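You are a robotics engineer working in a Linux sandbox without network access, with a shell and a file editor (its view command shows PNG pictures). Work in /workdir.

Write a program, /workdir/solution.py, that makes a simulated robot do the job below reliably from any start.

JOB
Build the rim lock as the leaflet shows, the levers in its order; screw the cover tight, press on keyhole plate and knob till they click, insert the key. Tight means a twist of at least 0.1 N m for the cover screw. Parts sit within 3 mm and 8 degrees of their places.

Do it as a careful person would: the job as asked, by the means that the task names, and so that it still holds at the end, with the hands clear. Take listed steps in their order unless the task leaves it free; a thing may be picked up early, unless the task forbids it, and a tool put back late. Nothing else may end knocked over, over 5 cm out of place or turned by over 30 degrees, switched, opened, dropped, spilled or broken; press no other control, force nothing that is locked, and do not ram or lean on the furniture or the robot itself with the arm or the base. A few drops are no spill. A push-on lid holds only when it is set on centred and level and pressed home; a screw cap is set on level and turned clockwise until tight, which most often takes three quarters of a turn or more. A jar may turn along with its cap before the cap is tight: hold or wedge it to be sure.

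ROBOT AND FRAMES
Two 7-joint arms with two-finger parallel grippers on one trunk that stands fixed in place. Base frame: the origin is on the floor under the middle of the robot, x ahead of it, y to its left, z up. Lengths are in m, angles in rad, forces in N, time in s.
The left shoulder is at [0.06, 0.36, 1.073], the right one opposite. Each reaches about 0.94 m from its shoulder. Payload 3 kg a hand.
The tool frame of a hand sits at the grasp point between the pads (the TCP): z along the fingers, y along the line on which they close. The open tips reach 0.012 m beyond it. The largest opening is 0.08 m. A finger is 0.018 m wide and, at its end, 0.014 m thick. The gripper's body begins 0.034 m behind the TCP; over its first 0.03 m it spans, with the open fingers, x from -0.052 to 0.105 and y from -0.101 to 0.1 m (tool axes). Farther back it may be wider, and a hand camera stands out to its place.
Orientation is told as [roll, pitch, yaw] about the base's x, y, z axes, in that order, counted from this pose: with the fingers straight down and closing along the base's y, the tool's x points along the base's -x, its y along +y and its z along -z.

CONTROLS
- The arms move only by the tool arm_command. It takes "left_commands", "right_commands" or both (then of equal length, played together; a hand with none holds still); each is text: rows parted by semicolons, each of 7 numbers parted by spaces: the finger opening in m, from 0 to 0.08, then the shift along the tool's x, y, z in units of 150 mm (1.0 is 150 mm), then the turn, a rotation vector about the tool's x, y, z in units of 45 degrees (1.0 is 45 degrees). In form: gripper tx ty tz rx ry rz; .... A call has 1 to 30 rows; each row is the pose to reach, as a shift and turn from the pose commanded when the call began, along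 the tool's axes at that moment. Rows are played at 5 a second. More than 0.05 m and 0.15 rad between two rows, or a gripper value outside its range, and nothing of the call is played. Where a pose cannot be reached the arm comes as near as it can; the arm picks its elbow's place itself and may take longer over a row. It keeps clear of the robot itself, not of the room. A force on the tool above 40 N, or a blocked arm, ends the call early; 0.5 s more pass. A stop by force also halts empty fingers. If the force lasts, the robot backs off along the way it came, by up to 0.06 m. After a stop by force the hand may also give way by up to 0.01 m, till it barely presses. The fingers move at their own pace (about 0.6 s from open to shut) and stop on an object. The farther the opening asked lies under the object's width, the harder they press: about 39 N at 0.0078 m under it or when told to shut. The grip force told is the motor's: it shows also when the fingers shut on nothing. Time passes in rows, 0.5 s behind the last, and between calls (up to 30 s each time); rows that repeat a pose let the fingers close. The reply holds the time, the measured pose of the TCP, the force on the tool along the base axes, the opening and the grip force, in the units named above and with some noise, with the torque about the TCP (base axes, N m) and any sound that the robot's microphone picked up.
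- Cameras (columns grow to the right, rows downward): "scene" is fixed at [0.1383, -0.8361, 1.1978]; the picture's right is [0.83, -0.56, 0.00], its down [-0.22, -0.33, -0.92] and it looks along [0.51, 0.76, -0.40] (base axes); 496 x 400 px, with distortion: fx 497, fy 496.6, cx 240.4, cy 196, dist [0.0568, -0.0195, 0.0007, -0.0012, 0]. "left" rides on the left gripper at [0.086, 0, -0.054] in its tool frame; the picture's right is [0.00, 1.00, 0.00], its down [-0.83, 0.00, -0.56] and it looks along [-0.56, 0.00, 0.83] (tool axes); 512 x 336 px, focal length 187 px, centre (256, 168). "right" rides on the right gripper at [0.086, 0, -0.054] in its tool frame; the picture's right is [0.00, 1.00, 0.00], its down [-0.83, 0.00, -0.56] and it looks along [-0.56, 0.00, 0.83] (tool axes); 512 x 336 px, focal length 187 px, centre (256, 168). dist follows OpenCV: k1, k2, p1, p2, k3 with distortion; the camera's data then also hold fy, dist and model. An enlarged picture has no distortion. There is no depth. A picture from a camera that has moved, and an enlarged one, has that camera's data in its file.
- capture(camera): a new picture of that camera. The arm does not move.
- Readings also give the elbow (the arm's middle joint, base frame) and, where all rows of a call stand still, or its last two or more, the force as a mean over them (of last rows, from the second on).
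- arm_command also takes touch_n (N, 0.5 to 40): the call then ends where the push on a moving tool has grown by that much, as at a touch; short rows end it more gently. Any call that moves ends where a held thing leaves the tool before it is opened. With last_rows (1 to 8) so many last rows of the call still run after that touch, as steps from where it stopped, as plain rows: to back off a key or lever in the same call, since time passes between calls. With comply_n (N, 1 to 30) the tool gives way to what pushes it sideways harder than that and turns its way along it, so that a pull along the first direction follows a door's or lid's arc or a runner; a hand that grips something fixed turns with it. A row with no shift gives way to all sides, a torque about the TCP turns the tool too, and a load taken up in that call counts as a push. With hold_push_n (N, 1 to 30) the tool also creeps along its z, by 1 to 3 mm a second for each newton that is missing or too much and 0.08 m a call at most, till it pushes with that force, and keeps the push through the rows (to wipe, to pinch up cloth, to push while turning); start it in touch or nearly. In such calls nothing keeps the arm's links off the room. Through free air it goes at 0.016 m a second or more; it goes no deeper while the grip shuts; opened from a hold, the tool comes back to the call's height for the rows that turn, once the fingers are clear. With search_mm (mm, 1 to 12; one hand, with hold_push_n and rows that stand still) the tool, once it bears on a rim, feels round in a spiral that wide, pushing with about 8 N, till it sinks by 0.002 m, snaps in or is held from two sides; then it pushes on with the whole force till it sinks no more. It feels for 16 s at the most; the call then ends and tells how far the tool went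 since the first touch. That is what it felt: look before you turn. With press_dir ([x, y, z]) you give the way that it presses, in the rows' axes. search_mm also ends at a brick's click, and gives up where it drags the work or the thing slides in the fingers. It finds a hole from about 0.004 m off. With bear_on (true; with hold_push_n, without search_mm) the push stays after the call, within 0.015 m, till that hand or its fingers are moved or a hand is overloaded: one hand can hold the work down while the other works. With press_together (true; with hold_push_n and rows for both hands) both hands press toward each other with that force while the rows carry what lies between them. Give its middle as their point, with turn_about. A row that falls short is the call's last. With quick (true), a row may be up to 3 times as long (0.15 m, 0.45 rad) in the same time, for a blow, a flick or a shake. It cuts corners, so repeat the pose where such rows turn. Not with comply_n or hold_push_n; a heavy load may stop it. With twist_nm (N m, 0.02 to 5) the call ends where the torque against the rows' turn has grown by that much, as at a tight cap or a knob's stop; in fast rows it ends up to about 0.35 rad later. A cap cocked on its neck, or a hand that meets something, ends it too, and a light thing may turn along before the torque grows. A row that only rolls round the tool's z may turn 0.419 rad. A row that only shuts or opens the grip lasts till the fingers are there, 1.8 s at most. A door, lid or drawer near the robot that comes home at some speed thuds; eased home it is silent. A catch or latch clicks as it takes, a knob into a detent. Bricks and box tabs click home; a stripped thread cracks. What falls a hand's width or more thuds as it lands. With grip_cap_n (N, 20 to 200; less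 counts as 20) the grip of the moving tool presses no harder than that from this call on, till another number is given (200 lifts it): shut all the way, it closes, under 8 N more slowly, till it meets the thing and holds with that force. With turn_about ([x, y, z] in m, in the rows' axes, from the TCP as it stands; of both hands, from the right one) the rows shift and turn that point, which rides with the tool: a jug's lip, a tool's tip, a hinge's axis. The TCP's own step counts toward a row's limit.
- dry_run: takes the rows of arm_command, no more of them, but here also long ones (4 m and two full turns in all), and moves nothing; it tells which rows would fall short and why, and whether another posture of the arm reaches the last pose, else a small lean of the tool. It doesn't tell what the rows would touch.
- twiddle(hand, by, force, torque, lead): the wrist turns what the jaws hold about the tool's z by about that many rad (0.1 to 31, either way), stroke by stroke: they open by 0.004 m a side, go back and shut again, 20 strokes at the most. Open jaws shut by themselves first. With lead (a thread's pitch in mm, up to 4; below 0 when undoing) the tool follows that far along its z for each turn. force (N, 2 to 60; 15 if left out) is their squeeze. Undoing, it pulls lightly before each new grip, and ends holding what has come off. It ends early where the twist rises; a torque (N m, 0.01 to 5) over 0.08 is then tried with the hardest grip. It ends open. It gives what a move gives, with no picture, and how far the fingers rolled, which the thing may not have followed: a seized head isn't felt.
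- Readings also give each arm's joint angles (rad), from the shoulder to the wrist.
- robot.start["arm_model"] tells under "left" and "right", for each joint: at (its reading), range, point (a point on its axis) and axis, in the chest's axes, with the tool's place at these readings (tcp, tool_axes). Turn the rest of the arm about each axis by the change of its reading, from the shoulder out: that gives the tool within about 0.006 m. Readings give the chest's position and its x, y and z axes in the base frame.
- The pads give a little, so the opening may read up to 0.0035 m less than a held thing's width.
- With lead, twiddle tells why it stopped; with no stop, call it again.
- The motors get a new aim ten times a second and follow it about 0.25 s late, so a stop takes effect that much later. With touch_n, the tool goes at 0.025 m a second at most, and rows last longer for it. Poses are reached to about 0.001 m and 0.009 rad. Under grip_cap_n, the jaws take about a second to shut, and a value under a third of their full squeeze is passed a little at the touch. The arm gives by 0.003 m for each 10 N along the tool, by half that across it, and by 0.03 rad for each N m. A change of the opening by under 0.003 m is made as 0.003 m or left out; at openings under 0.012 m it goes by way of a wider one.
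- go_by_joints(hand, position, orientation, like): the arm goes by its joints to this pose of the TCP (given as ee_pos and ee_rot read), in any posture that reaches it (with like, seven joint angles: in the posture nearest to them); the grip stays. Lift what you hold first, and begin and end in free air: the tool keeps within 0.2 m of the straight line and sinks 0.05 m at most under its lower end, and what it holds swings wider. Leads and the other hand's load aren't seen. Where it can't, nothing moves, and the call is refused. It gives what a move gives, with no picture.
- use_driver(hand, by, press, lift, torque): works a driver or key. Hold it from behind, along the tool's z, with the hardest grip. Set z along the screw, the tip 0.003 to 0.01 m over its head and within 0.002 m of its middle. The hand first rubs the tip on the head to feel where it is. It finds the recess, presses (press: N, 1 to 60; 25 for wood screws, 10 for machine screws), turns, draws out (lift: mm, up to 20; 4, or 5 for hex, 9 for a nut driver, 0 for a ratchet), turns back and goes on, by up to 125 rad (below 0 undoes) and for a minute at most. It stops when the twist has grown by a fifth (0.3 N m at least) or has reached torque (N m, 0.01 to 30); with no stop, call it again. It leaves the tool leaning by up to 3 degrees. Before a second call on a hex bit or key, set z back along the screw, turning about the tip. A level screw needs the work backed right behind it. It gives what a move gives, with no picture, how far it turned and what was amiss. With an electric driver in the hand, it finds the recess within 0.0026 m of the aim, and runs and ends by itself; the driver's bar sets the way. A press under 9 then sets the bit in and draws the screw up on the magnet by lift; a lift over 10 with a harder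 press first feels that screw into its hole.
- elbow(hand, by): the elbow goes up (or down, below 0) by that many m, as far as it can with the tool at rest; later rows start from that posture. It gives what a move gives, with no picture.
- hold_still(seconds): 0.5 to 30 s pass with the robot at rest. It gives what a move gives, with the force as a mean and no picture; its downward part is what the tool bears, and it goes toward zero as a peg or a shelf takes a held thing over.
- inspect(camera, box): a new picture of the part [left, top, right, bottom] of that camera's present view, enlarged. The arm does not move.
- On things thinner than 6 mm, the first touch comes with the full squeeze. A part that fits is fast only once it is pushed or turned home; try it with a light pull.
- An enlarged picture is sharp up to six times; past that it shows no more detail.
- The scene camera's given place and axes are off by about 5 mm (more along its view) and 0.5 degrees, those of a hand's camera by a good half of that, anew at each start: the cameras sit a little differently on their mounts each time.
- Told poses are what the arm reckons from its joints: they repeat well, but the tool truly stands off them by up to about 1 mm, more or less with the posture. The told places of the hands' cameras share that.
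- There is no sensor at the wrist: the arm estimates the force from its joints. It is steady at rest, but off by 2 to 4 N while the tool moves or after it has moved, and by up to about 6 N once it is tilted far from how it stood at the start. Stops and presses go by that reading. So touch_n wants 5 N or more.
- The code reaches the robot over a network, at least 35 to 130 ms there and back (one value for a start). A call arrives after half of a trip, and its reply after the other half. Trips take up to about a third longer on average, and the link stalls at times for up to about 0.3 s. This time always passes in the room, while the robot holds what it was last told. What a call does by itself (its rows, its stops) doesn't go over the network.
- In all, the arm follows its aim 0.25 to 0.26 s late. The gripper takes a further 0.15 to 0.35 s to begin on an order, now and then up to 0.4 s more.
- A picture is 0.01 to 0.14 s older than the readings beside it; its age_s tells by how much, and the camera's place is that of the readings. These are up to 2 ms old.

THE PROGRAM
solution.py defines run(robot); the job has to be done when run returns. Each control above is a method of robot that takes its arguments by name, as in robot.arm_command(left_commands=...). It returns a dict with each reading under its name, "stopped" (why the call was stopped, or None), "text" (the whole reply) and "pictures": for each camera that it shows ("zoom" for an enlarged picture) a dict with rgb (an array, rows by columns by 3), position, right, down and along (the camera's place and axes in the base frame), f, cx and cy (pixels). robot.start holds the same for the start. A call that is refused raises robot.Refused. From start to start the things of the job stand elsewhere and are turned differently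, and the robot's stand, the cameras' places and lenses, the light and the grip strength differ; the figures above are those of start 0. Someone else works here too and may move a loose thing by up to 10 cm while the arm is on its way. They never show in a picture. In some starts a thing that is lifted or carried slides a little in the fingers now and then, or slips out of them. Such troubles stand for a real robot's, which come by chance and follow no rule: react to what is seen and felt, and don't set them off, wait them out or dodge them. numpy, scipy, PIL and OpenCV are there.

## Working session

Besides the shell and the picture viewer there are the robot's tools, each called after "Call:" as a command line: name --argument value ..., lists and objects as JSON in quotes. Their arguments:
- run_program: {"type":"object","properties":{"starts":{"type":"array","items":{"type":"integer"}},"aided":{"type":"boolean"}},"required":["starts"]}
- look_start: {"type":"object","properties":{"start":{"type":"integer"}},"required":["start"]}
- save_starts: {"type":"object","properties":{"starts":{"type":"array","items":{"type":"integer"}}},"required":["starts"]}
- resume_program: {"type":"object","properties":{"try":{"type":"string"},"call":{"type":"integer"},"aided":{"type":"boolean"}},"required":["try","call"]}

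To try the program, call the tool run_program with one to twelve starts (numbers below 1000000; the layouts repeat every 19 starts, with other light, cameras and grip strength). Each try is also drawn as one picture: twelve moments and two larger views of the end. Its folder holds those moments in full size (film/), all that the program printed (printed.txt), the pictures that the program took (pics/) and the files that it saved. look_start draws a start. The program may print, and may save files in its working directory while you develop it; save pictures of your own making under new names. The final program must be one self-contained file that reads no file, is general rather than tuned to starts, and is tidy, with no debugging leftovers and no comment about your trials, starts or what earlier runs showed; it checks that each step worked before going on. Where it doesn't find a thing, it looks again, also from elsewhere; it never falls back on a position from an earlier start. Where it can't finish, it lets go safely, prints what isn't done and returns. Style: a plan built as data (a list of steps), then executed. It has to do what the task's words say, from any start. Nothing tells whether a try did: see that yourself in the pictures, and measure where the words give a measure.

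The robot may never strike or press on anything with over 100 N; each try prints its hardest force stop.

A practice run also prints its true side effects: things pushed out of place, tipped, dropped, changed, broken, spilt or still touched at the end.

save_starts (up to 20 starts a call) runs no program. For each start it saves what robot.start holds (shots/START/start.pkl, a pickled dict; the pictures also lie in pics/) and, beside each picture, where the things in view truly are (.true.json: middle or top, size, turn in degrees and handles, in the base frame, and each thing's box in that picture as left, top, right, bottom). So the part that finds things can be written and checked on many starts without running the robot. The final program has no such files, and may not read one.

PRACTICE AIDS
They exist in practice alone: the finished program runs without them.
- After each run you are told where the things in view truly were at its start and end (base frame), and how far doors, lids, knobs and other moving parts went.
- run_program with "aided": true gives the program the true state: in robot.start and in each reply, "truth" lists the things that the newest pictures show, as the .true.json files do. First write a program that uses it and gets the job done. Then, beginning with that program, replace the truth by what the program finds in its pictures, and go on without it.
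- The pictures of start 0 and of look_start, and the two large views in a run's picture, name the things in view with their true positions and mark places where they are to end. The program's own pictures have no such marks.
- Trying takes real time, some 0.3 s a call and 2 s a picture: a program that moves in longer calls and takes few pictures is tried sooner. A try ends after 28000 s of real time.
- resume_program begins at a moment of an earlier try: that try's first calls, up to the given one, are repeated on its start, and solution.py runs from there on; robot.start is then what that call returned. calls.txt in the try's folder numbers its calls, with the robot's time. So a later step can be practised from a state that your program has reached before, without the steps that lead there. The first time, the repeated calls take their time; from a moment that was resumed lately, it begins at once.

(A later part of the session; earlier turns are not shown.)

```bash
cd /workdir && cat src/b_models.py
```

```text
from a_geometry import *

# ----------------------------------------------------------------------------
# The hand
# ----------------------------------------------------------------------------

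DOWN = pose(rotation=np.diag([-1.0, 1.0, -1.0]))
MOUNT = shift(86.1, 0, -53.6) @ turn("y", -34.21) @ turn("z", 90)
TIP_REACH, TIP_HALF, TIP_RADIUS = 12.2, 8.8, 4.45


def make_finger():
    """A finger in the tool's axes; y counts outward from its pad, which has crossed grooves."""
    def slab(outline, y, side):
        return np.c_[side * outline[:, 0], np.full(len(outline), y), outline[:, 1]]

    def tip(x, z):
        corner = arc(TIP_HALF - TIP_RADIUS, TIP_REACH - TIP_RADIUS, TIP_RADIUS, 0, 90, 5)
        return np.vstack([[(x, z), (TIP_HALF, z)], corner, [(x, TIP_REACH)]])

    solids = []
    for side in (-1, 1):
        solids.append(np.vstack([slab(tip(2.16, 5.68), 0.06, side), slab(tip(0, 3.52), 1.6, side)]))
        solids.append(np.vstack([slab(rectangle(2.16, TIP_HALF, -5.33, 1.36), 0.06, side),
                                 slab(rectangle(0, TIP_HALF, -5.33, 3.52), 1.6, side)]))
    for z, depths in ((-5.33, (1.6, 9.65)), (-5.82, (9.65, 14.45))):
        solids.append(np.vstack([slab(tip(0, z), y, side) for y in depths for side in (-1, 1)]))
    solids.append(np.vstack([at_height(rectangle(-9.06, 9.06, 8.16, 15.62), -5.82),
                             at_height(rectangle(-10.46, 10.46, 18.52, 26.4), -24)]))
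    return Shape(solids)


FINGER = make_finger()
PALM = Shape([box(-52, 52, -101, 101, -90, -34), box(0, 105, -35, 35, -90, -34)], spacing=2.0)


def fingers_at(tool, width):
    return [(FINGER, tool @ turn("z", side) @ shift(y=width / 2)) for side in (0, 180)]


# ----------------------------------------------------------------------------
# The lock's parts and what they lie on; each has its origin in its underside
# ----------------------------------------------------------------------------

TABLE = 740.0
FLOOR, RIM, LID = 3.0, 24.0, 27.0
PIVOT, HUB, KEYWAY = (-22, -14), (-50, 38), (10, -38)
SCREW_POSTS = ((52, -41), (-62, -40))


def pin(x, y, radius, z0, z1, taper=1.8):
    return lathe(x, y, [(radius, z0), (radius, z1 - taper), (radius - taper / 2.1, z1)], 16)


def keyhole(x, y):
    return np.vstack([arc(x, y, 3.55, -55, 235, 16), [(x - 2.05, y - 13), (x + 2.05, y - 13)]])


def make_case():
    walls = [(-78, -75, -56, 56), (-75, 75, -56, -53), (-75, 21.4, 53, 56), (30.6, 75, 53, 56),
             (75, 78, -56, -26.6), (75, 78, -1.4, 11.4), (75, 78, 32.6, 56)]
    solids = [box(-78, 78, -56, 56, 0, FLOOR), box(21.4, 30.6, 53, 56, FLOOR, 8),
              box(-45, -42, 16, 28, FLOOR, 10)]
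    solids += [box(*wall, FLOOR, RIM) for wall in walls]
    solids += [pin(*at, 2.8, FLOOR, 30, 2.0) for at in (PIVOT, (62, 44))]
    solids += [pin(14, y, 2, FLOOR, 12) for y in (15.5, 28.5)]
    solids += [pin(*arc(*HUB, 11.4, angle, angle, 1)[0], 2, FLOOR, 9) for angle in (45, 135, 215, 325)]
    solids += [lathe(*at, [(6.5, FLOOR), (6.5, RIM)]) for at in SCREW_POSTS]
    solids += [box(x - 1.4, x + 1.4, y - 1.2, y + 1.2, FLOOR, 8)
               for x in (-39.5, -17.5) for y in (16.25, 27.75)]
    holes = [(arc(*at, 2.5), RIM) for at in SCREW_POSTS] + [(arc(*KEYWAY, 3.5), FLOOR)]
    return Shape(solids, [loop(at_height(*hole)) for hole in holes], spacing=1.5)


def make_follower():
    return Shape([lathe(0, 0, [(9, 0), (9, 20)]), box(-4, 4, -20, -7, 0, 8), pin(0, -16, 2, 8, 17)],
                 opening(rectangle(-4.3, 4.3, -4.3, 4.3), 0, 20))


def make_latch():
    head = [(50, -10), (80, -10), (89, 7), (89, 10), (50, 10)]
    return Shape([box(-14, 50, -4, 4, 0, 8), prism(head, 0, 19), box(69.6, 74.4, 10, 14.8, 0, 19),
                  pin(-8, 0, 2, 8, 17)])


def make_snib():
    return Shape([box(-8, 8, -10, -2, 0, 20), box(-4, 4, -2, 3, 6, 20), box(-8, 8, 3, 10, 0, 20)])


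def make_spring():
    """A coil along x with closed ends: both flanks of its wire, round a core for its body."""
    def wire(along, angle):
        outward = np.c_[np.zeros_like(angle), np.cos(angle), np.sin(angle)]
        return [(np.outer(along + flank, (1, 0, 0)) + 3.55 * outward + (0, 0, 4), outward)
                for flank in (-0.55, 0.55)]

    along, circle = np.linspace(-12, 12, 97), np.linspace(0, 2 * np.pi, 17)
    lines = wire(along, 2 * np.pi * (along / 3 - 0.25))
    lines += wire(np.full(17, -12.9), circle) + wire(np.full(17, 12.9), circle)
    core = apply(shift(z=4) @ turn("y", 90), lathe(0, 0, [(3.3, -12.3), (3.3, 12.3)], 12))
    return Shape(lines=lines, blanks=[core])


def make_bolt():
    return Shape([box(-42, 48, -9, 9, 0, 3), box(48, 78, -12, 12, 0, 20), pin(14, 0, 2.15, 3, 20)],
                 opening(rectangle(-38, -18.9, -3.1, 3.1), 0, 3))


def make_link():
    return Shape([prism(np.vstack([arc(21, 0, 6, -90, 90, 9), arc(-21, 0, 6, 90, 270, 9)]), 0, 4)],
                 opening(arc(21, 0, 2.5, count=16), 0, 4) + opening(arc(-21, 0, 2.5, count=16), 0, 4))


def make_lever():
    heel = np.vstack([arc(0, 0, 8, 108, 252, 9), [(14, -13), (25, -13), (25, 13), (14, 13)]])
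    toe = [(39, -13), (52, -13), (62, -8.5), (62, 9), (57, 13), (39, 13)]
    holes = (arc(0, 0, 3.1, count=16), rectangle(33.3, 38.7, -3.1, 3.1), rectangle(47.1, 53, -3.1, 3.1))
    return Shape([prism(heel, 0, 3), box(25, 39, -10, 13, 0, 3), prism(toe, 0, 3)],
                 [rim for hole in holes for rim in opening(hole, 0, 3)]
                 + [loop(at_height([(6, -9.7), (6, 9.7)], 3)), loop(at_height([(25, -13), (25, 13)], 3))])


def make_cover():
    holes = [arc(*at, 3.3) for at in (PIVOT, (62, 44), *SCREW_POSTS)] + [arc(*HUB, 6.55), keyhole(*KEYWAY)]
    return Shape([prism(rounded(-78, 78, -56, 56, 1.5, 3), 0, 3), box(-14, 34, -3, 10.5, 3, 13)]
                 + [pin(KEYWAY[0] + x, KEYWAY[1], 1.5, 3, 6.5, 1.2) for x in (-9, 9)],
                 [rim for hole in holes for rim in opening(hole, 0, 3)], spacing=1.5)


def make_screw():
    return Shape([lathe(0, 0, [(2.2, 0), (2.2, 11)], 16), lathe(0, 0, [(5.5, 11), (5.5, 13.7), (4.4, 15)])],
                 [loop(at_height(arc(0, 0, 2.9), 15))], spacing=0.7)


def make_plate():
    holes = (keyhole(0, 0), arc(-9, 0, 1.95, count=12), arc(9, 0, 1.95, count=12))
    return Shape([prism(rounded(-14, 14, -17, 11, 8), 0, 6)],
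                 [rim for hole in holes for rim in opening(hole, 0, 6)])


def make_rose():
    return Shape([lathe(0, 0, [(17, 0), (17, 6.2), (14.5, 8.2), (10, 9)], 32)], opening(arc(0, 0, 6.15), 0, 9))


def make_key():
    def standing(outline, x):
        return np.c_[np.full(len(outline), x), outline]

    bow = np.vstack([standing(arc(0, 63.5, 13), x) for x in (-2.25, 2.25)])
    return Shape([lathe(0, 0, [(3, 0), (3, 52)], 16), bow, box(-1.5, 1.5, -12, -2, 4, 18)],
                 [loop(standing(arc(0, 63.5, 6.4), 2.25 * side), (side, 0.0, 0.0)) for side in (-1, 1)])


def make_knob():
    angles = np.radians([-70, -55, -40, -27, -13, 0, 13, 27, 40, 55, 70, 85])
    return Shape([lathe(0, 0, [(9.7, 0), (9.7, 18)]),
                  lathe(0, 0, zip(23.2 * np.cos(angles), 30 + 15.5 * np.sin(angles)), 32)], spacing=2.0)


def make_rack():
    solids = [box(-55, 55, -218.5, 71, 0, 8), box(-50, 50, -140, -104, 8, 30), box(-50, 50, -194, -170, 8, 20)]
    return Shape(solids, spacing=2.0)


def make_screwdriver():
    def round_bar(profile):
        return apply(shift(-90, 0, 14.5) @ turn("y", 90), lathe(0, 0, profile, 16))

    return Shape([round_bar([(7, 1), (13, 5), (16.5, 14), (16.5, 58), (12, 85)]),
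                  round_bar([(12, 85), (13, 98), (10, 105), (5, 107)]),
                  round_bar([(2.8, 107), (2.8, 194), (1, 198)])], spacing=2.0)


LEANING = turn("y", 30) @ turn("z", -90) @ turn("x", 90)


def make_leaflet():
    """The sheet as it leans; LEANING maps its face (x to the right, y upward) to its foot."""
    return Shape([apply(LEANING, box(-210, 210, 0, 297, -2, 0))], spacing=3.0)


@dataclass
class Grip:
    """Where the pads go, in the part's frame; `across` is the direction in which they close."""
    x: float
    y: float
    across: float
    width: float
    tips: float
    top: float
    round: bool = False

    def leans(self):
        most = min(35, int(4 * (self.top - self.tips)))
        return [0, *(lean for size in range(3, most + 1, 3) for lean in (size, -size))]

    def tool(self, flip, lean):
        """The tool's pose in the part's frame, leaning about the closing direction."""
        angle = np.radians(lean)
        corner = np.array([(TIP_HALF - TIP_RADIUS) * np.sign(lean), TIP_REACH - TIP_RADIUS])
        height = self.tips + TIP_RADIUS + corner @ (np.sin(angle), np.cos(angle))
        aside = np.tan(angle) * (height - (max(self.tips, 0) + self.top) / 2)
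        return (flat(self.x, self.y, height, self.across - 90 + flip) @ DOWN
                @ shift(x=-aside) @ turn("y", lean))


@dataclass
class Kind:
    """A kind of thing; it looks alike every `period` degrees of yaw (0: at any yaw)."""
    shape: Shape
    period: float = 360.0
    grips: tuple = ()

    def alike(self, place):
        """All the poses that are the same as this one."""
        return [place @ turn("z", yaw) for yaw in np.arange(0, 360, self.period or 15)]


LEVER_COLOURS = ("red", "yellow", "green", "blue", "white")
LEVER = Kind(make_lever(), 360, (Grip(20, 0, 90, 26, 0.6, 3),))
SCREW = Kind(make_screw(), 0, (Grip(0, 0, 0, 11, 11.4, 15, True),))
KINDS = {
    "case": Kind(make_case()),
    "follower": Kind(make_follower(), 360, (Grip(0, 0, 0, 18, 9, 20, True),)),
    "latch": Kind(make_latch(), 360, (Grip(69.5, 3.5, 0, 39, 9.5, 19),)),
    "snib": Kind(make_snib(), 360, (Grip(0, 0, 90, 20, 10, 20), Grip(0, -11, 0, 16, 10, 20))),
    "spring": Kind(make_spring(), 180, (Grip(0, 0, 90, 8, 1.5, 4.5),)),
    "bolt": Kind(make_bolt(), 360, (Grip(63, 0, 0, 30, 6, 20),)),
    "link": Kind(make_link(), 180, (Grip(0, 0, 90, 12, -1.5, 4), Grip(0, 0, 90, 12, 0.6, 4))),
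    **{f"{colour} lever": LEVER for colour in LEVER_COLOURS},
    "cover": Kind(make_cover(), 360, (Grip(0, 3.75, 90, 13.5, 4, 13), Grip(10, 3.75, 0, 48, 4, 13))),
    "first screw": SCREW,
    "second screw": SCREW,
    "spindle": Kind(Shape([box(-4, 4, -4, 4, 0, 50)]), 90, (Grip(0, 0, 0, 8, 36, 50),)),
    "keyhole plate": Kind(make_plate(), 360, (Grip(0, -3, 0, 28, 0.8, 6), Grip(0, -3, 90, 28, 0.8, 6))),
    "rose": Kind(make_rose(), 0, (Grip(0, 0, 0, 34, 0.8, 6.2, True),)),
    "key": Kind(make_key(), 360, (Grip(0, 0, 0, 4.5, 54, 72),)),
    "knob": Kind(make_knob(), 90, (Grip(0, 0, 0, 46.4, 21.3, 38.7, True),)),
    "rack": Kind(make_rack()),
    "tray": Kind(Shape([box(-102, 102, -85, 85, 0, 8)], spacing=2.0), 180),
    "mat": Kind(Shape([box(-104, 104, -81, 81, 0, 3)], spacing=2.0), 180),
    "screwdriver": Kind(make_screwdriver()),
    "leaflet": Kind(make_leaflet()),
}

RACK_PLACES = {
    "knob": flat(-30, -54, 8), "link": flat(0, 0, 16), "keyhole plate": flat(34, -50.8, 16),
    "snib": flat(30, 44.2, 8), "spring": flat(-26, 44, 15), "spindle": flat(-36.4, -122, 8),
    "key": flat(36, -117.8, 8) @ turn("x", 3),
    "first screw": flat(36, -182, 9), "second screw": flat(-36, -182, 9),
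}
```

```bash
cd /workdir && cat src/c_vision.py src/d_arm.py
```

```text
from a_geometry import *

# ----------------------------------------------------------------------------
# Finding a shape's pose from the edges in pictures
# ----------------------------------------------------------------------------


class Picture:
    """One picture with its camera's pose; `blockers` lists the (shape, pose) pairs in the way."""

    DIRECTIONS = 12
    FAINT = 0.04

    def __init__(self, data, correction=np.eye(4)):
        self.rgb, self.focal = data["rgb"], float(data["f"])
        self.centre = np.array([data["cx"], data["cy"]], np.float32) - 0.5
        axes = Rotation.from_matrix(np.c_[data["right"], data["down"], data["along"]])
        self.told = pose(1000 * np.asarray(data["position"]), axes.as_matrix())
        self.camera = self.told @ correction
        self.blockers = []
        image = cv2.GaussianBlur(np.sqrt(self.rgb.astype(np.float32) + 6), (0, 0), 0.9)
        self.gx = cv2.Sobel(image, cv2.CV_32F, 1, 0, scale=1 / 8)
        self.gy = cv2.Sobel(image, cv2.CV_32F, 0, 1, scale=1 / 8)
        self._distances = None

    def pixels(self, local):
        return self.centre + local[..., :2] * (self.focal / np.maximum(local[..., 2:], 1))

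    def project(self, points):
        return self.pixels(apply(inverse(self.camera), points))

    def inside(self, pixels, border=2):
        size = np.array(self.rgb.shape[1::-1])
        return ((pixels >= border) & (pixels <= size - 1 - border)).all(-1)

    def on_plane(self, pixels, z):
        """Where the rays through these pixels meet the level plane at height z."""
        rays = np.c_[(np.atleast_2d(pixels) - self.centre) / self.focal,
                     np.ones(len(np.atleast_2d(pixels)))] @ self.camera[:3, :3].T
        return self.camera[:3, 3] + rays * ((z - self.camera[2, 3]) / rays[:, 2:])

    def unblocked(self, points, margin=0.5):
        free = self.inside(self.project(points))
        for shape, place in self.blockers:
            back = inverse(place)
            free[free] = ~shape.hides(apply(back, points[free]),
                                      apply(back, self.camera[:3, 3]), margin)
        return free

    def edges_of(self, shape, place):
        """The shape's edge points that show here, and their normals in the picture."""
        shown = shape.seen_from(apply(inverse(place), self.camera[:3, 3]))
        shown = shown[self.unblocked(apply(place, shape.points[shown]))]
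        points = shape.points[shown]
        along = (self.project(apply(place, points + 0.05 * shape.tangents[shown]))
                 - self.project(apply(place, points)))
        length = np.linalg.norm(along, axis=1)
        keep = length > 0.3 * np.max(length, initial=0)
        return points[keep], unit(along[keep]) @ np.array([[0.0, 1.0], [-1.0, 0.0]])

    def nearest_edges(self, pixels, normals, reach):
        """Offset along each normal to the best edge within reach (px), and its strength."""
        steps = np.arange(-int(reach) - 2, int(reach) + 3)
        where = (pixels[:, None] + steps[None, :, None] * normals[:, None]).astype(np.float32)
        gx, gy = (cv2.remap(g, where[..., 0], where[..., 1], cv2.INTER_LINEAR)
                  for g in (self.gx, self.gy))
        nx, ny = normals[:, 0, None, None], normals[:, 1, None, None]
        across = np.linalg.norm(gx * nx + gy * ny, axis=2)
        along = np.linalg.norm(gx * ny - gy * nx, axis=2)[:, 1:-1]
        before, here, after = across[:, :-2], across[:, 1:-1], across[:, 2:]
        peak = (here > before) & (here >= after) & (here > self.FAINT) & (along < 0.6 * here)
        offset = steps[1:-1] + 0.5 * (before - after) / np.minimum(before - 2 * here + after, -1e-6)
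        strength = np.where(peak, here / (here + 0.15), 0)
        best = (strength * np.exp(-2 * (offset / (reach + 1)) ** 2)).argmax(1)
        rows = np.arange(len(pixels))
        return offset[rows, best], strength[rows, best]

    def edge_distances(self):
        """For each direction, a map of the distance (px) to the nearest edge of that direction."""
        if self._distances is None:
            xx, yy, xy = ((a * b).sum(2) for a, b in
                          ((self.gx, self.gx), (self.gy, self.gy), (self.gx, self.gy)))
            angle = 0.5 * np.arctan2(2 * xy, xx - yy)
            size = np.sqrt(0.5 * (xx + yy + np.hypot(xx - yy, 2 * xy)))
            floor = max(0.09, 3.5 * float(np.median(size)))
            dx, dy = ((400 * size * f(angle)).astype(np.int16) for f in (np.cos, np.sin))
            edges = cv2.Canny(dx, dy, 400 * floor, 640 * floor, L2gradient=True) > 0
            maps = []
            for k in range(self.DIRECTIONS):
                fits = edges & (np.abs(wrap(np.degrees(angle) - 180 * k / self.DIRECTIONS, 180)) < 16)
                maps.append(cv2.distanceTransform((~fits).astype(np.uint8), cv2.DIST_L2, 3))
            self._distances = np.minimum(maps, 1000)
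        return self._distances


def resampled(source, target, size):
    """A picture as another lens at the same place would show it, and which pixels it covers."""
    scale = target["f"] / source["f"]
    offset = [target[key] - scale * source[key] + (scale - 1) / 2 for key in ("cx", "cy")]
    mapping = np.c_[scale * np.eye(2), offset]
    rgb = source["rgb"].astype(np.float32)
    covered = cv2.warpAffine(np.ones(rgb.shape[:2], np.uint8), mapping, size, flags=cv2.INTER_NEAREST)
    return cv2.warpAffine(rgb, mapping, size, borderMode=cv2.BORDER_REPLICATE), covered > 0


def grid(*spans):
    """All shifts on a grid; each span is (reach, step) for one axis."""
    axes = [np.arange(-(reach // step), reach // step + 1) * step for reach, step in spans]
    shifts = np.stack(np.meshgrid(*axes, indexing="ij"), -1).reshape(-1, len(spans))
    return np.pad(shifts, ((0, 0), (0, 3 - len(spans))))


def edge_support(picture, shape, place, shifts, slack):
    """For each shift of the place: how many of the shape's edge points meet an edge, and of how many."""
    points, normals = picture.edges_of(shape, place)
    total = len(points)
    if not total:
        return np.zeros(len(shifts)), 0
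    maps = picture.edge_distances()
    local = apply(inverse(picture.camera) @ place, points).astype(np.float32)
    moves = (shifts @ picture.camera[:3, :3]).astype(np.float32)
    which = np.round(np.arctan2(normals[:, 1], normals[:, 0]) / np.pi * len(maps)).astype(int) % len(maps)
    spread = max(1.0, slack * picture.focal / np.median(local[:, 2]))
    support, kept = np.zeros(len(shifts)), np.arange(len(shifts))
    for count in (24, 160):
        some = np.unique(np.linspace(0, total - 1, count).astype(int))
        pixels = np.rint(picture.pixels(local[some] + moves[kept, None])).astype(np.int32)
        u = np.clip(pixels[..., 0], 0, maps.shape[2] - 1)
        v = np.clip(pixels[..., 1], 0, maps.shape[1] - 1)
        near = 1 / (1 + (maps[which[some], v, u] / spread) ** 2) ** 2
        mean = np.where((u == pixels[..., 0]) & (v == pixels[..., 1]), near, 0.15).mean(1)
        support[kept] = mean * (0.8 if count == 24 else 1)
        kept = kept[np.argsort(-mean)[:150 + len(shifts) // 30]]
    return support * total, total


def best_guesses(pictures, shape, places, shifts, slack, count=4):
    """Tries every shift (base axes) of every place; gives the best poses that differ."""
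    scores = np.zeros((len(places), len(shifts)), np.float32)
    for row, place in enumerate(places):
        support, totals = zip(*(edge_support(picture, shape, place, shifts, slack) for picture in pictures))
        scores[row] = sum(support) / (sum(totals) + 10)
    guesses = []
    probe = shape.corners[:: 1 + len(shape.corners) // 20]
    for index in np.argsort(-scores, axis=None)[:100 * count]:
        row, column = np.unravel_index(index, scores.shape)
        guess = pose(shifts[column]) @ places[row]
        if all(np.abs(apply(guess, probe) - apply(other, probe)).max() > 2.5 * slack
               for other in guesses):
            guesses.append(guess)
        if len(guesses) == count:
            break
    return guesses


class Fit:
    """A fitted pose; `share` is the part of the expected edges that was found."""

    def __init__(self, place, share, count):
        self.pose, self.share, self.count = place, share, count
        self.score = share * count / (count + 20)


def refine(pictures, shape, guess, doubt, reaches=(2.0, 1.2, 0.8, 0.5, 0.35, 0.3),
           prior=None, frame=np.eye(4)):
    """Pulls the shape onto the edges.

    `doubt` gives the spread (mm, degrees) round the prior pose, along and about the axes of
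    `frame`, which is given in the shape's frame.
    """
    anchor = (guess if prior is None else prior) @ frame
    stiffness = 1 / np.r_[doubt[:3], np.radians(doubt[3:])] ** 2
    place, back = guess @ frame, inverse(frame)
    share, count = 0.0, 0
    for reach in reaches:
        slopes, misses, weights, limits = [], [], [], []
        for picture in pictures:
            points, normals = picture.edges_of(shape, place @ back)
            if not len(points):
                continue
            points = apply(back, points)
            view = inverse(picture.camera) @ place
            local = apply(view, points)
            scale = picture.focal / local[:, 2]
            offset, strength = picture.nearest_edges(picture.pixels(local), normals,
                                                     max(1.0, reach * np.median(scale)))
            pull = np.c_[normals, -(normals * local[:, :2]).sum(1) / local[:, 2]] @ view[:3, :3]
            slopes.append(np.c_[pull, np.cross(points, pull)])
            misses.append(offset / scale)
            weights.append(strength / (0.2 ** 2 + (1.0 / scale) ** 2))
            limits.append(np.maximum(reach, 1.5 / scale))
        if not slopes:
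            return Fit(guess, 0.0, 0)
        slope, miss, weight, limit = map(np.concatenate, (slopes, misses, weights, limits))
        weight *= min(1, 60 / max(np.count_nonzero(weight), 1))
        drift, step = to_vector(inverse(anchor) @ place), np.zeros(6)
        for _ in range(5):
            trust = weight / (1 + ((miss - slope @ step) / (0.4 * limit)) ** 2) ** 2
            step = np.linalg.solve(slope.T @ (slope * trust[:, None]) + np.diag(stiffness),
                                   slope.T @ (trust * miss) - stiffness * drift)
        place = place @ from_vector(step)
        found = (weight > 0) & (np.abs(miss - slope @ step) < 0.7 * limit)
        share, count = found.mean(), int(found.sum())
    return Fit(place @ back, share, count)


def best_fit(pictures, shape, guesses, doubt, **options):
    fits = [refine(pictures, shape, guess, doubt, **options) for guess in guesses]
    return max(fits, key=lambda fit: fit.score)


def search(picture, kind, area, heights, rests=(np.eye(4),), count=6):
    """Fits of a kind of thing anywhere in an area (x0, x1, y0, y1), the best first."""
    shape = kind.shape
    slack = float(np.clip(shape.radius / 14, 1.5, 6))
    step = np.degrees(2 * slack / shape.radius)
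    cells = np.maximum(np.round(np.diff(area)[::2] / max(170, 2.5 * shape.radius)), 1).astype(int)
    reach = np.diff(area)[::2] / cells / 2
    shifts = grid((reach[0] + slack, 1.5 * slack), (reach[1] + slack, 1.5 * slack))
    places = []
    for rest in rests:
        period = kind.period if tilt_of(rest) % 180 < 1 else 360
        yaws = np.linspace(0, period, int(period / step) + 1, endpoint=False)
        centred = shift(*-apply(rest, shape.middle)[:2]) @ rest
        places += [flat(area[0] + (2 * i + 1) * reach[0], area[2] + (2 * j + 1) * reach[1], z, yaw) @ centred
                   for i in range(cells[0]) for j in range(cells[1]) for z in heights for yaw in yaws]
    reaches = (2 * slack, 1.5 * slack, slack, 1.2, 0.8, 0.6)
    fits = [refine([picture], shape, guess, [10, 10, 0.5, 0.2, 0.2, 10], reaches, frame=level_frame(guess))
            for guess in best_guesses([picture], shape, places, shifts, slack, count)]
    return sorted(fits, key=lambda fit: -fit.score)


def level_frame(place):
    """The base's axes, told in the frame of a thing at this pose."""
    return pose(rotation=place[:3, :3].T)
from b_models import *
from c_vision import *

# ----------------------------------------------------------------------------
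# One arm with its gripper and camera
# ----------------------------------------------------------------------------


class Arm:
    """`aim` is the commanded pose and `pose` the one read back; both are the TCP's."""

    LONGEST = 714.0
    WRIST = (-105.0, 200.0)
    VIEW = np.array([512, 336])
    FOCAL = 186.7

    def __init__(self, robot, side):
        self.robot, self.side = robot, side
        self.sign = 1 if side == "left" else -1
        self.shoulder = np.array([60.0, 360.0 * self.sign, 1073.0])
        self.correction, self.offset = np.eye(4), np.zeros(3)
        self.read(robot.start)
        self.aim, self.opening = self.pose, min(self.width, 80.0)

    def read(self, reply):
        angles = Rotation.from_euler("xyz", reply[f"{self.side}_ee_rot"])
        position = 1000 * np.array(reply[f"{self.side}_ee_pos"]) + self.offset
        self.pose = pose(position, angles.as_matrix()) @ DOWN
        self.width = 1000 * reply[f"{self.side}_gripper_width"]
        self.force = np.array(reply[f"{self.side}_wrist_force"])
        self.text = reply.get("text", "")
        return reply

    # -- reach

    def stretch(self, tool):
        """How far the wrist would be from the shoulder."""
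        back = self.shoulder - tool[:3, 3]
        along = -back @ tool[:3, 2]
        return np.hypot(np.sqrt(max(back @ back - along ** 2, 0)) - 88, along - 207)

    def roll(self, tool):
        """The hand's yaw from the arm's direction, counted within the wrist's range."""
        ahead = tool[:3, 3] - self.shoulder
        yaw = yaw_of(upright(tool) @ DOWN) - np.degrees(np.arctan2(ahead[1], ahead[0]))
        middle = np.mean(self.WRIST)
        return wrap(-self.sign * yaw - middle) + middle

    def reaches(self, tool):
        return self.stretch(tool) < self.LONGEST and self.WRIST[0] < self.roll(tool) < self.WRIST[1]

    # -- moving

    def way(self, start, end, step, angle=7.0):
        """Poses along a straight line; the hand turns the way that its wrist allows."""
        swing = wrap(yaw_of(upright(end)) - yaw_of(upright(start)))
        swing += 360 * round((-self.sign * (self.roll(end) - self.roll(start)) - swing) / 360)
        lean = to_vector(inverse(turn("z", swing) @ start) @ end)[3:]
        travel = end[:3, 3] - start[:3, 3]
        turning = abs(swing) + np.degrees(np.linalg.norm(lean))
        count = int(max(np.linalg.norm(travel) / step, turning / angle)) + 1
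        poses = [pose(start[:3, 3] + share * travel,
                      (turn("z", share * swing) @ start @ from_vector(np.r_[0, 0, 0, share * lean]))[:3, :3])
                 for share in np.arange(1, count + 1) / count]
        return [self.within_reach(between) for between in poses[:-1]] + [end]

    def within_reach(self, tool):
        inward = unit((self.shoulder - tool[:3, 3]) * (1, 1, 0))
        return pose(inward * max(self.stretch(tool) - self.LONGEST - 2, 0)) @ tool

    def play(self, poses, **options):
        """Plays the poses as rows; tells whether all of them were reached."""
        for first in range(0, len(poses), 20):
            batch = poses[first:first + 20]
            rows = (to_vector(inverse(self.aim) @ target) / np.repeat([150, np.pi / 4], 3) for target in batch)
            text = ";".join(" ".join(f"{value:.5f}" for value in (self.opening / 1000, *row)) for row in rows)
            reply = self.read(self.robot.arm_command(**{f"{self.side}_commands": text}, **options))
            self.aim = batch[-1]
            if reply["stopped"] or "out of reach" in self.text:
                self.aim = self.pose
                return False
        return True

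    def move(self, *targets, step=40.0, **options):
        poses, start = [], self.aim
        for target in targets:
            poses += self.way(start, target, step)
            start = target
        return self.play(poses + [start], **options)

    def settle(self, target, within=0.25, tries=4):
        """Takes out what the joints fall short of the target by."""
        for _ in range(tries):
            miss = to_vector(inverse(self.pose) @ target)
            if np.linalg.norm(miss[:3]) < within and np.linalg.norm(miss[3:]) < np.radians(0.4):
                break
            self.move(self.aim @ from_vector(0.8 * miss))

    def lower(self, depth, force=7.0):
        """Goes straight down by this depth, or till the push has grown by the force."""
        start, depths = self.aim, [0.0]
        while depths[-1] < depth:
            done = depths[-1]
            depths.append(min(depth, done + np.clip(min(done - 3, (depth - done) / 2), 1.2, 4)))
        return self.play([lifted(start, -down) for down in depths[1:] + [depth]], touch_n=force)

    def set_opening(self, width):
        self.opening = float(np.clip(width, 0, 80))
        self.play([self.aim])

    # -- looking

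    def camera(self):
        return self.pose @ MOUNT @ self.correction

    def window(self, points):
        """The part of the camera's view (left, top, right, bottom) that holds these points."""
        local = apply(inverse(self.camera()), points)
        pixels = self.VIEW / 2 + self.FOCAL * local[:, :2] / np.maximum(local[:, 2:], 10)
        return np.r_[np.clip(pixels.min(0), 0, self.VIEW), np.clip(pixels.max(0), 0, self.VIEW)]

    def enlarged(self, window):
        share = np.clip(((window[2:] - window[:2]) / self.VIEW).max(), 1 / 6, 1)
        size = np.ceil(share * self.VIEW)
        corner = np.clip(np.round((window[:2] + window[2:] - size) / 2), 0, self.VIEW - size)
        reply = self.robot.inspect(camera=self.side, box=[int(v) for v in (*corner, *(corner + size))])
        return reply["pictures"]["zoom"]

    def picture(self, data):
        """The picture; the arm's poses are shifted to agree with its camera's told place."""
        picture = Picture(data, self.correction)
        picture.tool = picture.told @ inverse(MOUNT)
        change = picture.tool[:3, 3] - self.pose[:3, 3]
        self.offset, self.aim, self.pose = self.offset + change, pose(change) @ self.aim, picture.tool
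        picture.blockers = fingers_at(picture.tool, self.width)
        return picture

    def look(self, points, margin=4.0):
        """One enlarged picture that holds these points."""
        around = np.vstack([points + margin * np.array(way) for way in np.vstack([np.eye(3), -np.eye(3)])])
        return self.picture(self.enlarged(self.window(around)))

    def panorama(self, points, zoom):
        """One picture of these points, put together from enlarged ones."""
        window = self.window(points)
        corner, size = np.floor(window[:2]), np.ceil(window[2:] - window[:2])
        data = self.robot.capture(camera=self.side)["pictures"][self.side]
        whole = dict(data, f=zoom * data["f"], cx=zoom * (data["cx"] - corner[0]),
                     cy=zoom * (data["cy"] - corner[1]))
        extent = tuple(int(v) for v in zoom * size)
        blurred = resampled(data, whole, extent)[0]
        rgb, tile = blurred.copy(), self.VIEW / zoom
        counts = np.ceil((size - 4) / (tile - 4)).astype(int)
        for x in np.linspace(0, max(size[0] - tile[0], 0), counts[0]):
            for y in np.linspace(0, max(size[1] - tile[1], 0), counts[1]):
                start = corner + (x, y)
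                piece, covered = resampled(self.enlarged(np.r_[start, start + tile]), whole, extent)
                gain = np.median((blurred[covered] + 1) / (piece[covered] + 1), axis=0)
                rgb[covered] = gain * piece[covered]
        return self.picture(dict(whole, rgb=np.clip(rgb, 0, 255).astype(np.uint8)))

    def calibrate(self):
        """Finds how the camera sits on its mount from its view of the open fingers."""
        self.correction, pictures = np.eye(4), []
        for _, place in fingers_at(self.pose, self.width):
            picture = self.look(apply(place, FINGER.corners[FINGER.corners[:, 2] > -10]), margin=7)
            finger = inverse(self.pose) @ place
            picture.camera, picture.blockers = MOUNT, []
            pictures.append((picture, finger))
        pair = Shape.joined([(FINGER, finger) for _, finger in pictures])
        pictures = [picture for picture, _ in pictures]
        guesses = best_guesses(pictures, pair, [np.eye(4)], grid((9, 1), (9, 1), (9, 1)), 0.7)
        fit = best_fit(pictures, pair, guesses, [5, 5, 5, 0.4, 0.4, 0.4])
        self.correction = inverse(MOUNT) @ inverse(fit.pose) @ MOUNT
        return fit.share > 0.7
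```

```bash
cd /workdir && cat src/e_bench.py w/dev.py w/x_survey.py w/t_find.py w/t_plan.py build.py
```

```text
from d_arm import *

# ----------------------------------------------------------------------------
# What is known of the things on the bench, and which grasps that leaves
# ----------------------------------------------------------------------------


class Setback(Exception):
    """Something did not go as planned; the step starts again from a fresh look."""


@dataclass
class Grasp:
    """`tool` is the tool's pose in the part's frame; the part goes from `source` to `target`."""
    grip: Grip
    tool: np.ndarray
    source: np.ndarray
    target: np.ndarray
    opening: float


class Bench:
    """`loose` holds poses in the base frame, `built` the poses of fitted parts in the case."""

    FRONT = 590.0
    RELEASE = 3.2

    def __init__(self):
        self.loose, self.built = {}, {}

    def pose(self, name):
        return self.loose["case"] @ self.built[name] if name in self.built else self.loose[name]

    def bodies(self, *without):
        return [(KINDS[name].shape, self.pose(name))
                for name in (*self.loose, *self.built) if name not in without]

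    def in_the_way(self, bodies, without, margin):
        others = self.bodies(*without)
        return any(apply(place, shape.corners)[:, 2].min() < TABLE + min(margin, 5) - 1.5
                   or any(touching((shape, place), other, margin) for other in others)
                   for shape, place in bodies)

    def has_room(self, arm, name, tool, opening):
        """Whether the hand can come straight down to this pose."""
        if not (arm.reaches(tool) and arm.reaches(lifted(tool, 60))):
            return False
        if self.in_the_way([(PALM, tool)], [name], 2.5):
            return False
        return not any(self.in_the_way(fingers_at(lifted(tool, height), opening), [name], 0.1)
                       for height in (0, 5, 12, 24))

    def holds(self, name):
        """The ways to hold a part as (grip, tool pose), the plainest first."""
        ranked = [(8 * rank + max(lean, -2.5 * lean), grip, flip, lean)
                  for rank, grip in enumerate(KINDS[name].grips) for flip in (0, 180) for lean in grip.leans()]
        return [(grip, grip.tool(flip, lean)) for _, grip, flip, lean in sorted(ranked, key=lambda row: row[0])]

    def easiest(self, arm, name, place, tool, openings):
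        """Among the part's alike poses, one that leaves the hand room, and the opening for it."""
        places = sorted(KINDS[name].alike(place), key=lambda alike: abs(arm.roll(alike @ tool) - 30))
        return next(((alike, opening) for opening in openings for alike in places
                     if self.has_room(arm, name, alike @ tool, opening)), None)

    def grasps(self, arm, name, source, target):
        """The grasps with which this arm can take a part from source to target; None is anywhere."""
        for grip, tool in self.holds(name):
            start, end = (source, 0), (target, 0)
            if source is not None:
                start = self.easiest(arm, name, source, tool, [grip.width + gap for gap in (12, 7, 4)])
            if start and target is not None:
                end = self.easiest(arm, name, target, tool, [grip.width + self.RELEASE])
            if start and end:
                yield Grasp(grip, tool, start[0], end[0], start[1])

    def free_places(self, name):
        """Poses on the bare table between the arms, those with most room round them first."""
        shape = KINDS[name].shape
        taken = cKDTree(np.vstack([apply(place, other.points)[:, :2] for other, place in self.bodies(name)]))
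        outline = shape.points[::1 + len(shape.points) // 60]
        ranked = []
        for yaw in range(-180, 180, 15) if KINDS[name].period else [0]:
            place = flat(680, 20, TABLE, yaw) @ shift(*-shape.middle[:2])
            shifts = grid((90, 10), (110, 10))
            points = apply(place, outline)[:, :2] + shifts[:, None, :2]
            room = np.minimum(taken.query(points)[0], points[..., 0] - self.FRONT + 15).min(1)
            ranked += [(min(gap, 35) - 0.03 * np.linalg.norm(move) - 0.03 * abs(wrap(yaw + 90)), pose(move) @ place)
                       for gap, move in zip(room, shifts) if gap > 6]
        for _, place in sorted(ranked, key=lambda row: -row[0]):
            if not self.in_the_way([(shape, lifted(place, 1))], [name], 0):
                yield place

    def hand_over(self, giver, taker, name, target):
        """A grasp with which one arm lays a part where the other can take it to the target."""
        taking = list(islice(self.grasps(taker, name, None, target), 4))
        for grasp in islice(self.grasps(giver, name, self.pose(name), None), 4):
            for place in islice(self.free_places(name), 1500):
                end = self.easiest(giver, name, place, grasp.tool, [grasp.grip.width + 12])
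                if end and any(self.easiest(taker, name, place, other.tool, [other.grip.width + 12])
                               for other in taking):
                    grasp.target = end[0]
                    return grasp
        return None
import sys,pickle,json,glob,time; sys.path.insert(0,'/workdir/src')
from e_bench import *
np.set_printoptions(suppress=True,linewidth=170,precision=2)
def pad(L,ax):
    m=max(i.shape[1-ax] for i in L)
    return np.concatenate([np.pad(i,[(0,m-i.shape[0]) if ax==1 else (0,0),(0,m-i.shape[1]) if ax==0 else (0,0),(0,0)]) for i in L],ax)
def show(im,w=1500,name='v'):
    k=min(1,w/im.shape[1],1400/im.shape[0]); cv2.imwrite(f'/workdir/w/{name}.png',cv2.resize(im,None,fx=k,fy=k,interpolation=cv2.INTER_AREA))
def bgr(p): return np.ascontiguousarray((255*(p.rgb[:,:,::-1]/255.)**0.75).astype(np.uint8))
def load(d):
    T=d['told']; p=Picture(dict(rgb=d['rgb'],f=d['f'],cx=d['c'][0]+.5,cy=d['c'][1]+.5,position=T[:3,3]/1000,right=T[:3,0],down=T[:3,1],along=T[:3,2]),d['D'])
    p.tool=p.told@inverse(MOUNT); p.blockers=fingers_at(p.tool,d['width']); return p
def draw(p,sh,O,im=None,col=(0,0,255)):
    if im is None: im=bgr(p)
    for q in p.project(apply(O,p.edges_of(sh,O)[0])): cv2.circle(im,tuple((q*8).round().astype(int)),6,col,-1,cv2.LINE_AA,3)
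    return im
def truth(s):
    d={}
    for f in glob.glob(f'/workdir/shots/{s%19}/pics/*.true.json'):
        for t in json.load(open(f))['things']: d[t['name']]=t
    return d
import pickle,time
def run(robot):
    arms={s:Arm(robot,s) for s in('left','right')}; out={}
    for s,a in arms.items():
        a.move(flat(680,220 if s=='left' else -250,1040,0)@DOWN)
    for s,a in arms.items():
        t=time.time(); ok=a.calibrate(); print(s,ok,to_vector(a.correction)[:3].round(2),np.degrees(to_vector(a.correction)[3:]).round(2),round(time.time()-t,1))
        reg=at_height(rectangle(560,990,-40,490) if s=='left' else rectangle(560,990,-600,60),TABLE)
        p=a.panorama(reg,3); out[s]=dict(rgb=p.rgb,f=p.focal,c=p.centre,told=p.told,D=a.correction,width=a.width)
    a=arms['right']; a.move(flat(760,-110,1040,0)@turn('y',-30)@DOWN)
    p=a.panorama(np.array([(920,-380,740),(920,120,740),(1120,-380,1020),(1120,120,1020)],float),3); out['leaf']=dict(rgb=p.rgb,f=p.focal,c=p.centre,told=p.told,D=a.correction,width=a.width)
    pickle.dump(out,open('survey.pkl','wb'))
from dev import *
o=pickle.load(open(sys.argv[1],'rb'))
Lp,Rp,Fp=[load(o[k]) for k in o]; ims={id(Lp):bgr(Lp),id(Rp):bgr(Rp)}
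L=(570,970,0,470); R=(570,970,-580,30)
for n,p,area,z,c in [('case',Rp,R,743,4),('cover',Rp,R,740,4),('rack',Rp,R,740,4),('mat',Rp,R,740,4),('screwdriver',Rp,R,740,4),('tray',Lp,L,740,4),('bolt',Lp,L,740,6),('latch',Lp,L,740,6),('red lever',Lp,L,756,12),('follower',Lp,L,740,6),('rose',Lp,L,748,6)]:
    t=time.time(); F=search(p,KINDS[n],area,[z],count=c)
    print(n,round(time.time()-t,1),[(apply(f.pose,KINDS[n].shape.middle).round(1).tolist(),round(yaw_of(f.pose)),round(f.score,2)) for f in F[:(8 if c>6 else 3)]])
    for f in F[:(7 if c>6 else 1)]: draw(p,KINDS[n].shape,f.pose,ims[id(p)])
    if n=='rack':
        for m,T in RACK_PLACES.items():
            sh=KINDS[m].shape; g=F[0].pose@T; p.blockers=[(KINDS['rack'].shape,F[0].pose)]
            f=best_fit([p],sh,best_guesses([p],sh,[g],grid((4,.8),(4,.8)),0.8,2),[2,2,.3,.3,.3,3]); print('   ',m,(inverse(g)@f.pose)[:3,3],round(f.share,2),f.count); draw(p,sh,f.pose,ims[id(p)])
        p.blockers=[]
show(pad(list(ims.values()),0))
from dev import *
class FR: start={f'{s}_{k}':v for s in('left','right') for k,v in dict(ee_rot=[0,0,0],ee_pos=[.6,0,1],gripper_width=.08,wrist_force=[0,0,0]).items()}
L,R=Arm(FR,'left'),Arm(FR,'right')
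N={'case':'rim lock case','bolt':'dead bolt','latch':'bevelled latch','follower':'brass follower','cover':'black lock cover','rose':'brass rose',**{f'{c} lever':f'{c} lever' for c in LEVER_COLOURS}}
SE=[('follower',flat(-50,38,3)),('latch',flat(0,22,3)),('snib',flat(26,54,3)),('spring',flat(-28.3,22,3)),('bolt',flat(0,-14,3)),('link',flat(-29,22,11))]+[(f'{c} lever',flat(-22,-14,6+3*i)) for i,c in enumerate(LEVER_COLOURS)]+[('cover',flat(0,0,24)),('first screw',flat(52,-41,16)),('second screw',flat(-62,-40,16)),('spindle',flat(-50,38,3)),('keyhole plate',flat(10,-38,27)),('rose',flat(-50,38,27)),('key',flat(10,-38,3)),('knob',flat(-50,38,36))]
def desc(a,g,P):
    t=P@g.tool; return '%+d/%d'%(round(np.degrees(np.arcsin(g.tool[2,0]))),round(yaw_of(upright(t)@DOWN)))
for s in map(int,sys.argv[1:]):
    T=truth(s); b=Bench()
    for n,m in N.items():
        t=T[m]; sh=KINDS[n].shape; b.loose[n]=flat(t['centre'][0]*1e3,t['centre'][1]*1e3,t['foot_top_z'][0]*1e3,t['yaw'])@shift(*-sh.middle[:2])
    t=T['copper link']; rk=b.loose['rack']=flat(t['centre'][0]*1e3,t['centre'][1]*1e3,740,t['yaw'])
    for n,P in RACK_PLACES.items(): b.loose[n]=rk@P
    b.loose['mat']=lifted(b.loose['case'],-3); b.loose['tray']=lifted(b.loose['red lever'],-16)@shift(27-50)
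    b.loose['leaflet']=flat(930,-139,746,2); b.loose['screwdriver']=flat(625,-70,740,85)
    C=b.loose['case']; d=np.hypot(*(apply(C,(26,54,0))-R.shoulder)[:2]); pull=np.clip(d-785,0,44)
    w=(inverse(C)[:3,:3]@unit((R.shoulder-C[:3,3])*(1,1,0))); ang=np.clip(np.arctan2(w[0],-w[1]),-.4,.4); b.loose['case']=C@shift(pull*np.sin(ang),-pull*np.cos(ang))
    out=[]; t0=time.time()
    for n,S in SE:
        tg=b.pose('case')@S; g=next(b.grasps(R,n,b.pose(n),tg),None); o=n[:3]+' '
        if not g:
            h=b.hand_over(L,R,n,tg)
            if h: o+='L'+desc(L,h,h.source)+'>'; b.loose[n]=h.target; g=next(b.grasps(R,n,b.pose(n),tg),None)
        out.append(o+(desc(R,g,g.target) if g else 'NONE!!')); del b.loose[n]; b.built[n]=S
    print(s,int(pull),' '.join(out),round(time.time()-t0))
#!/usr/bin/env python3
"""usage: build.py [extra dev files...]  -> solution.py"""
import sys,glob,re
out=[]
for f in sorted(glob.glob('/workdir/src/[a-z]_*.py'))+sys.argv[1:]:
    s=open(f).read()
    s=re.sub(r'^from [a-z]_\w+ import \*\n','',s,flags=re.M)
    out.append(s.strip('\n')+'\n')
open('/workdir/solution.py','w').write('\n\n'.join(out))
compile(open('/workdir/solution.py').read(),'solution.py','exec')
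print(sum(o.count('\n') for o in out),'lines')
```

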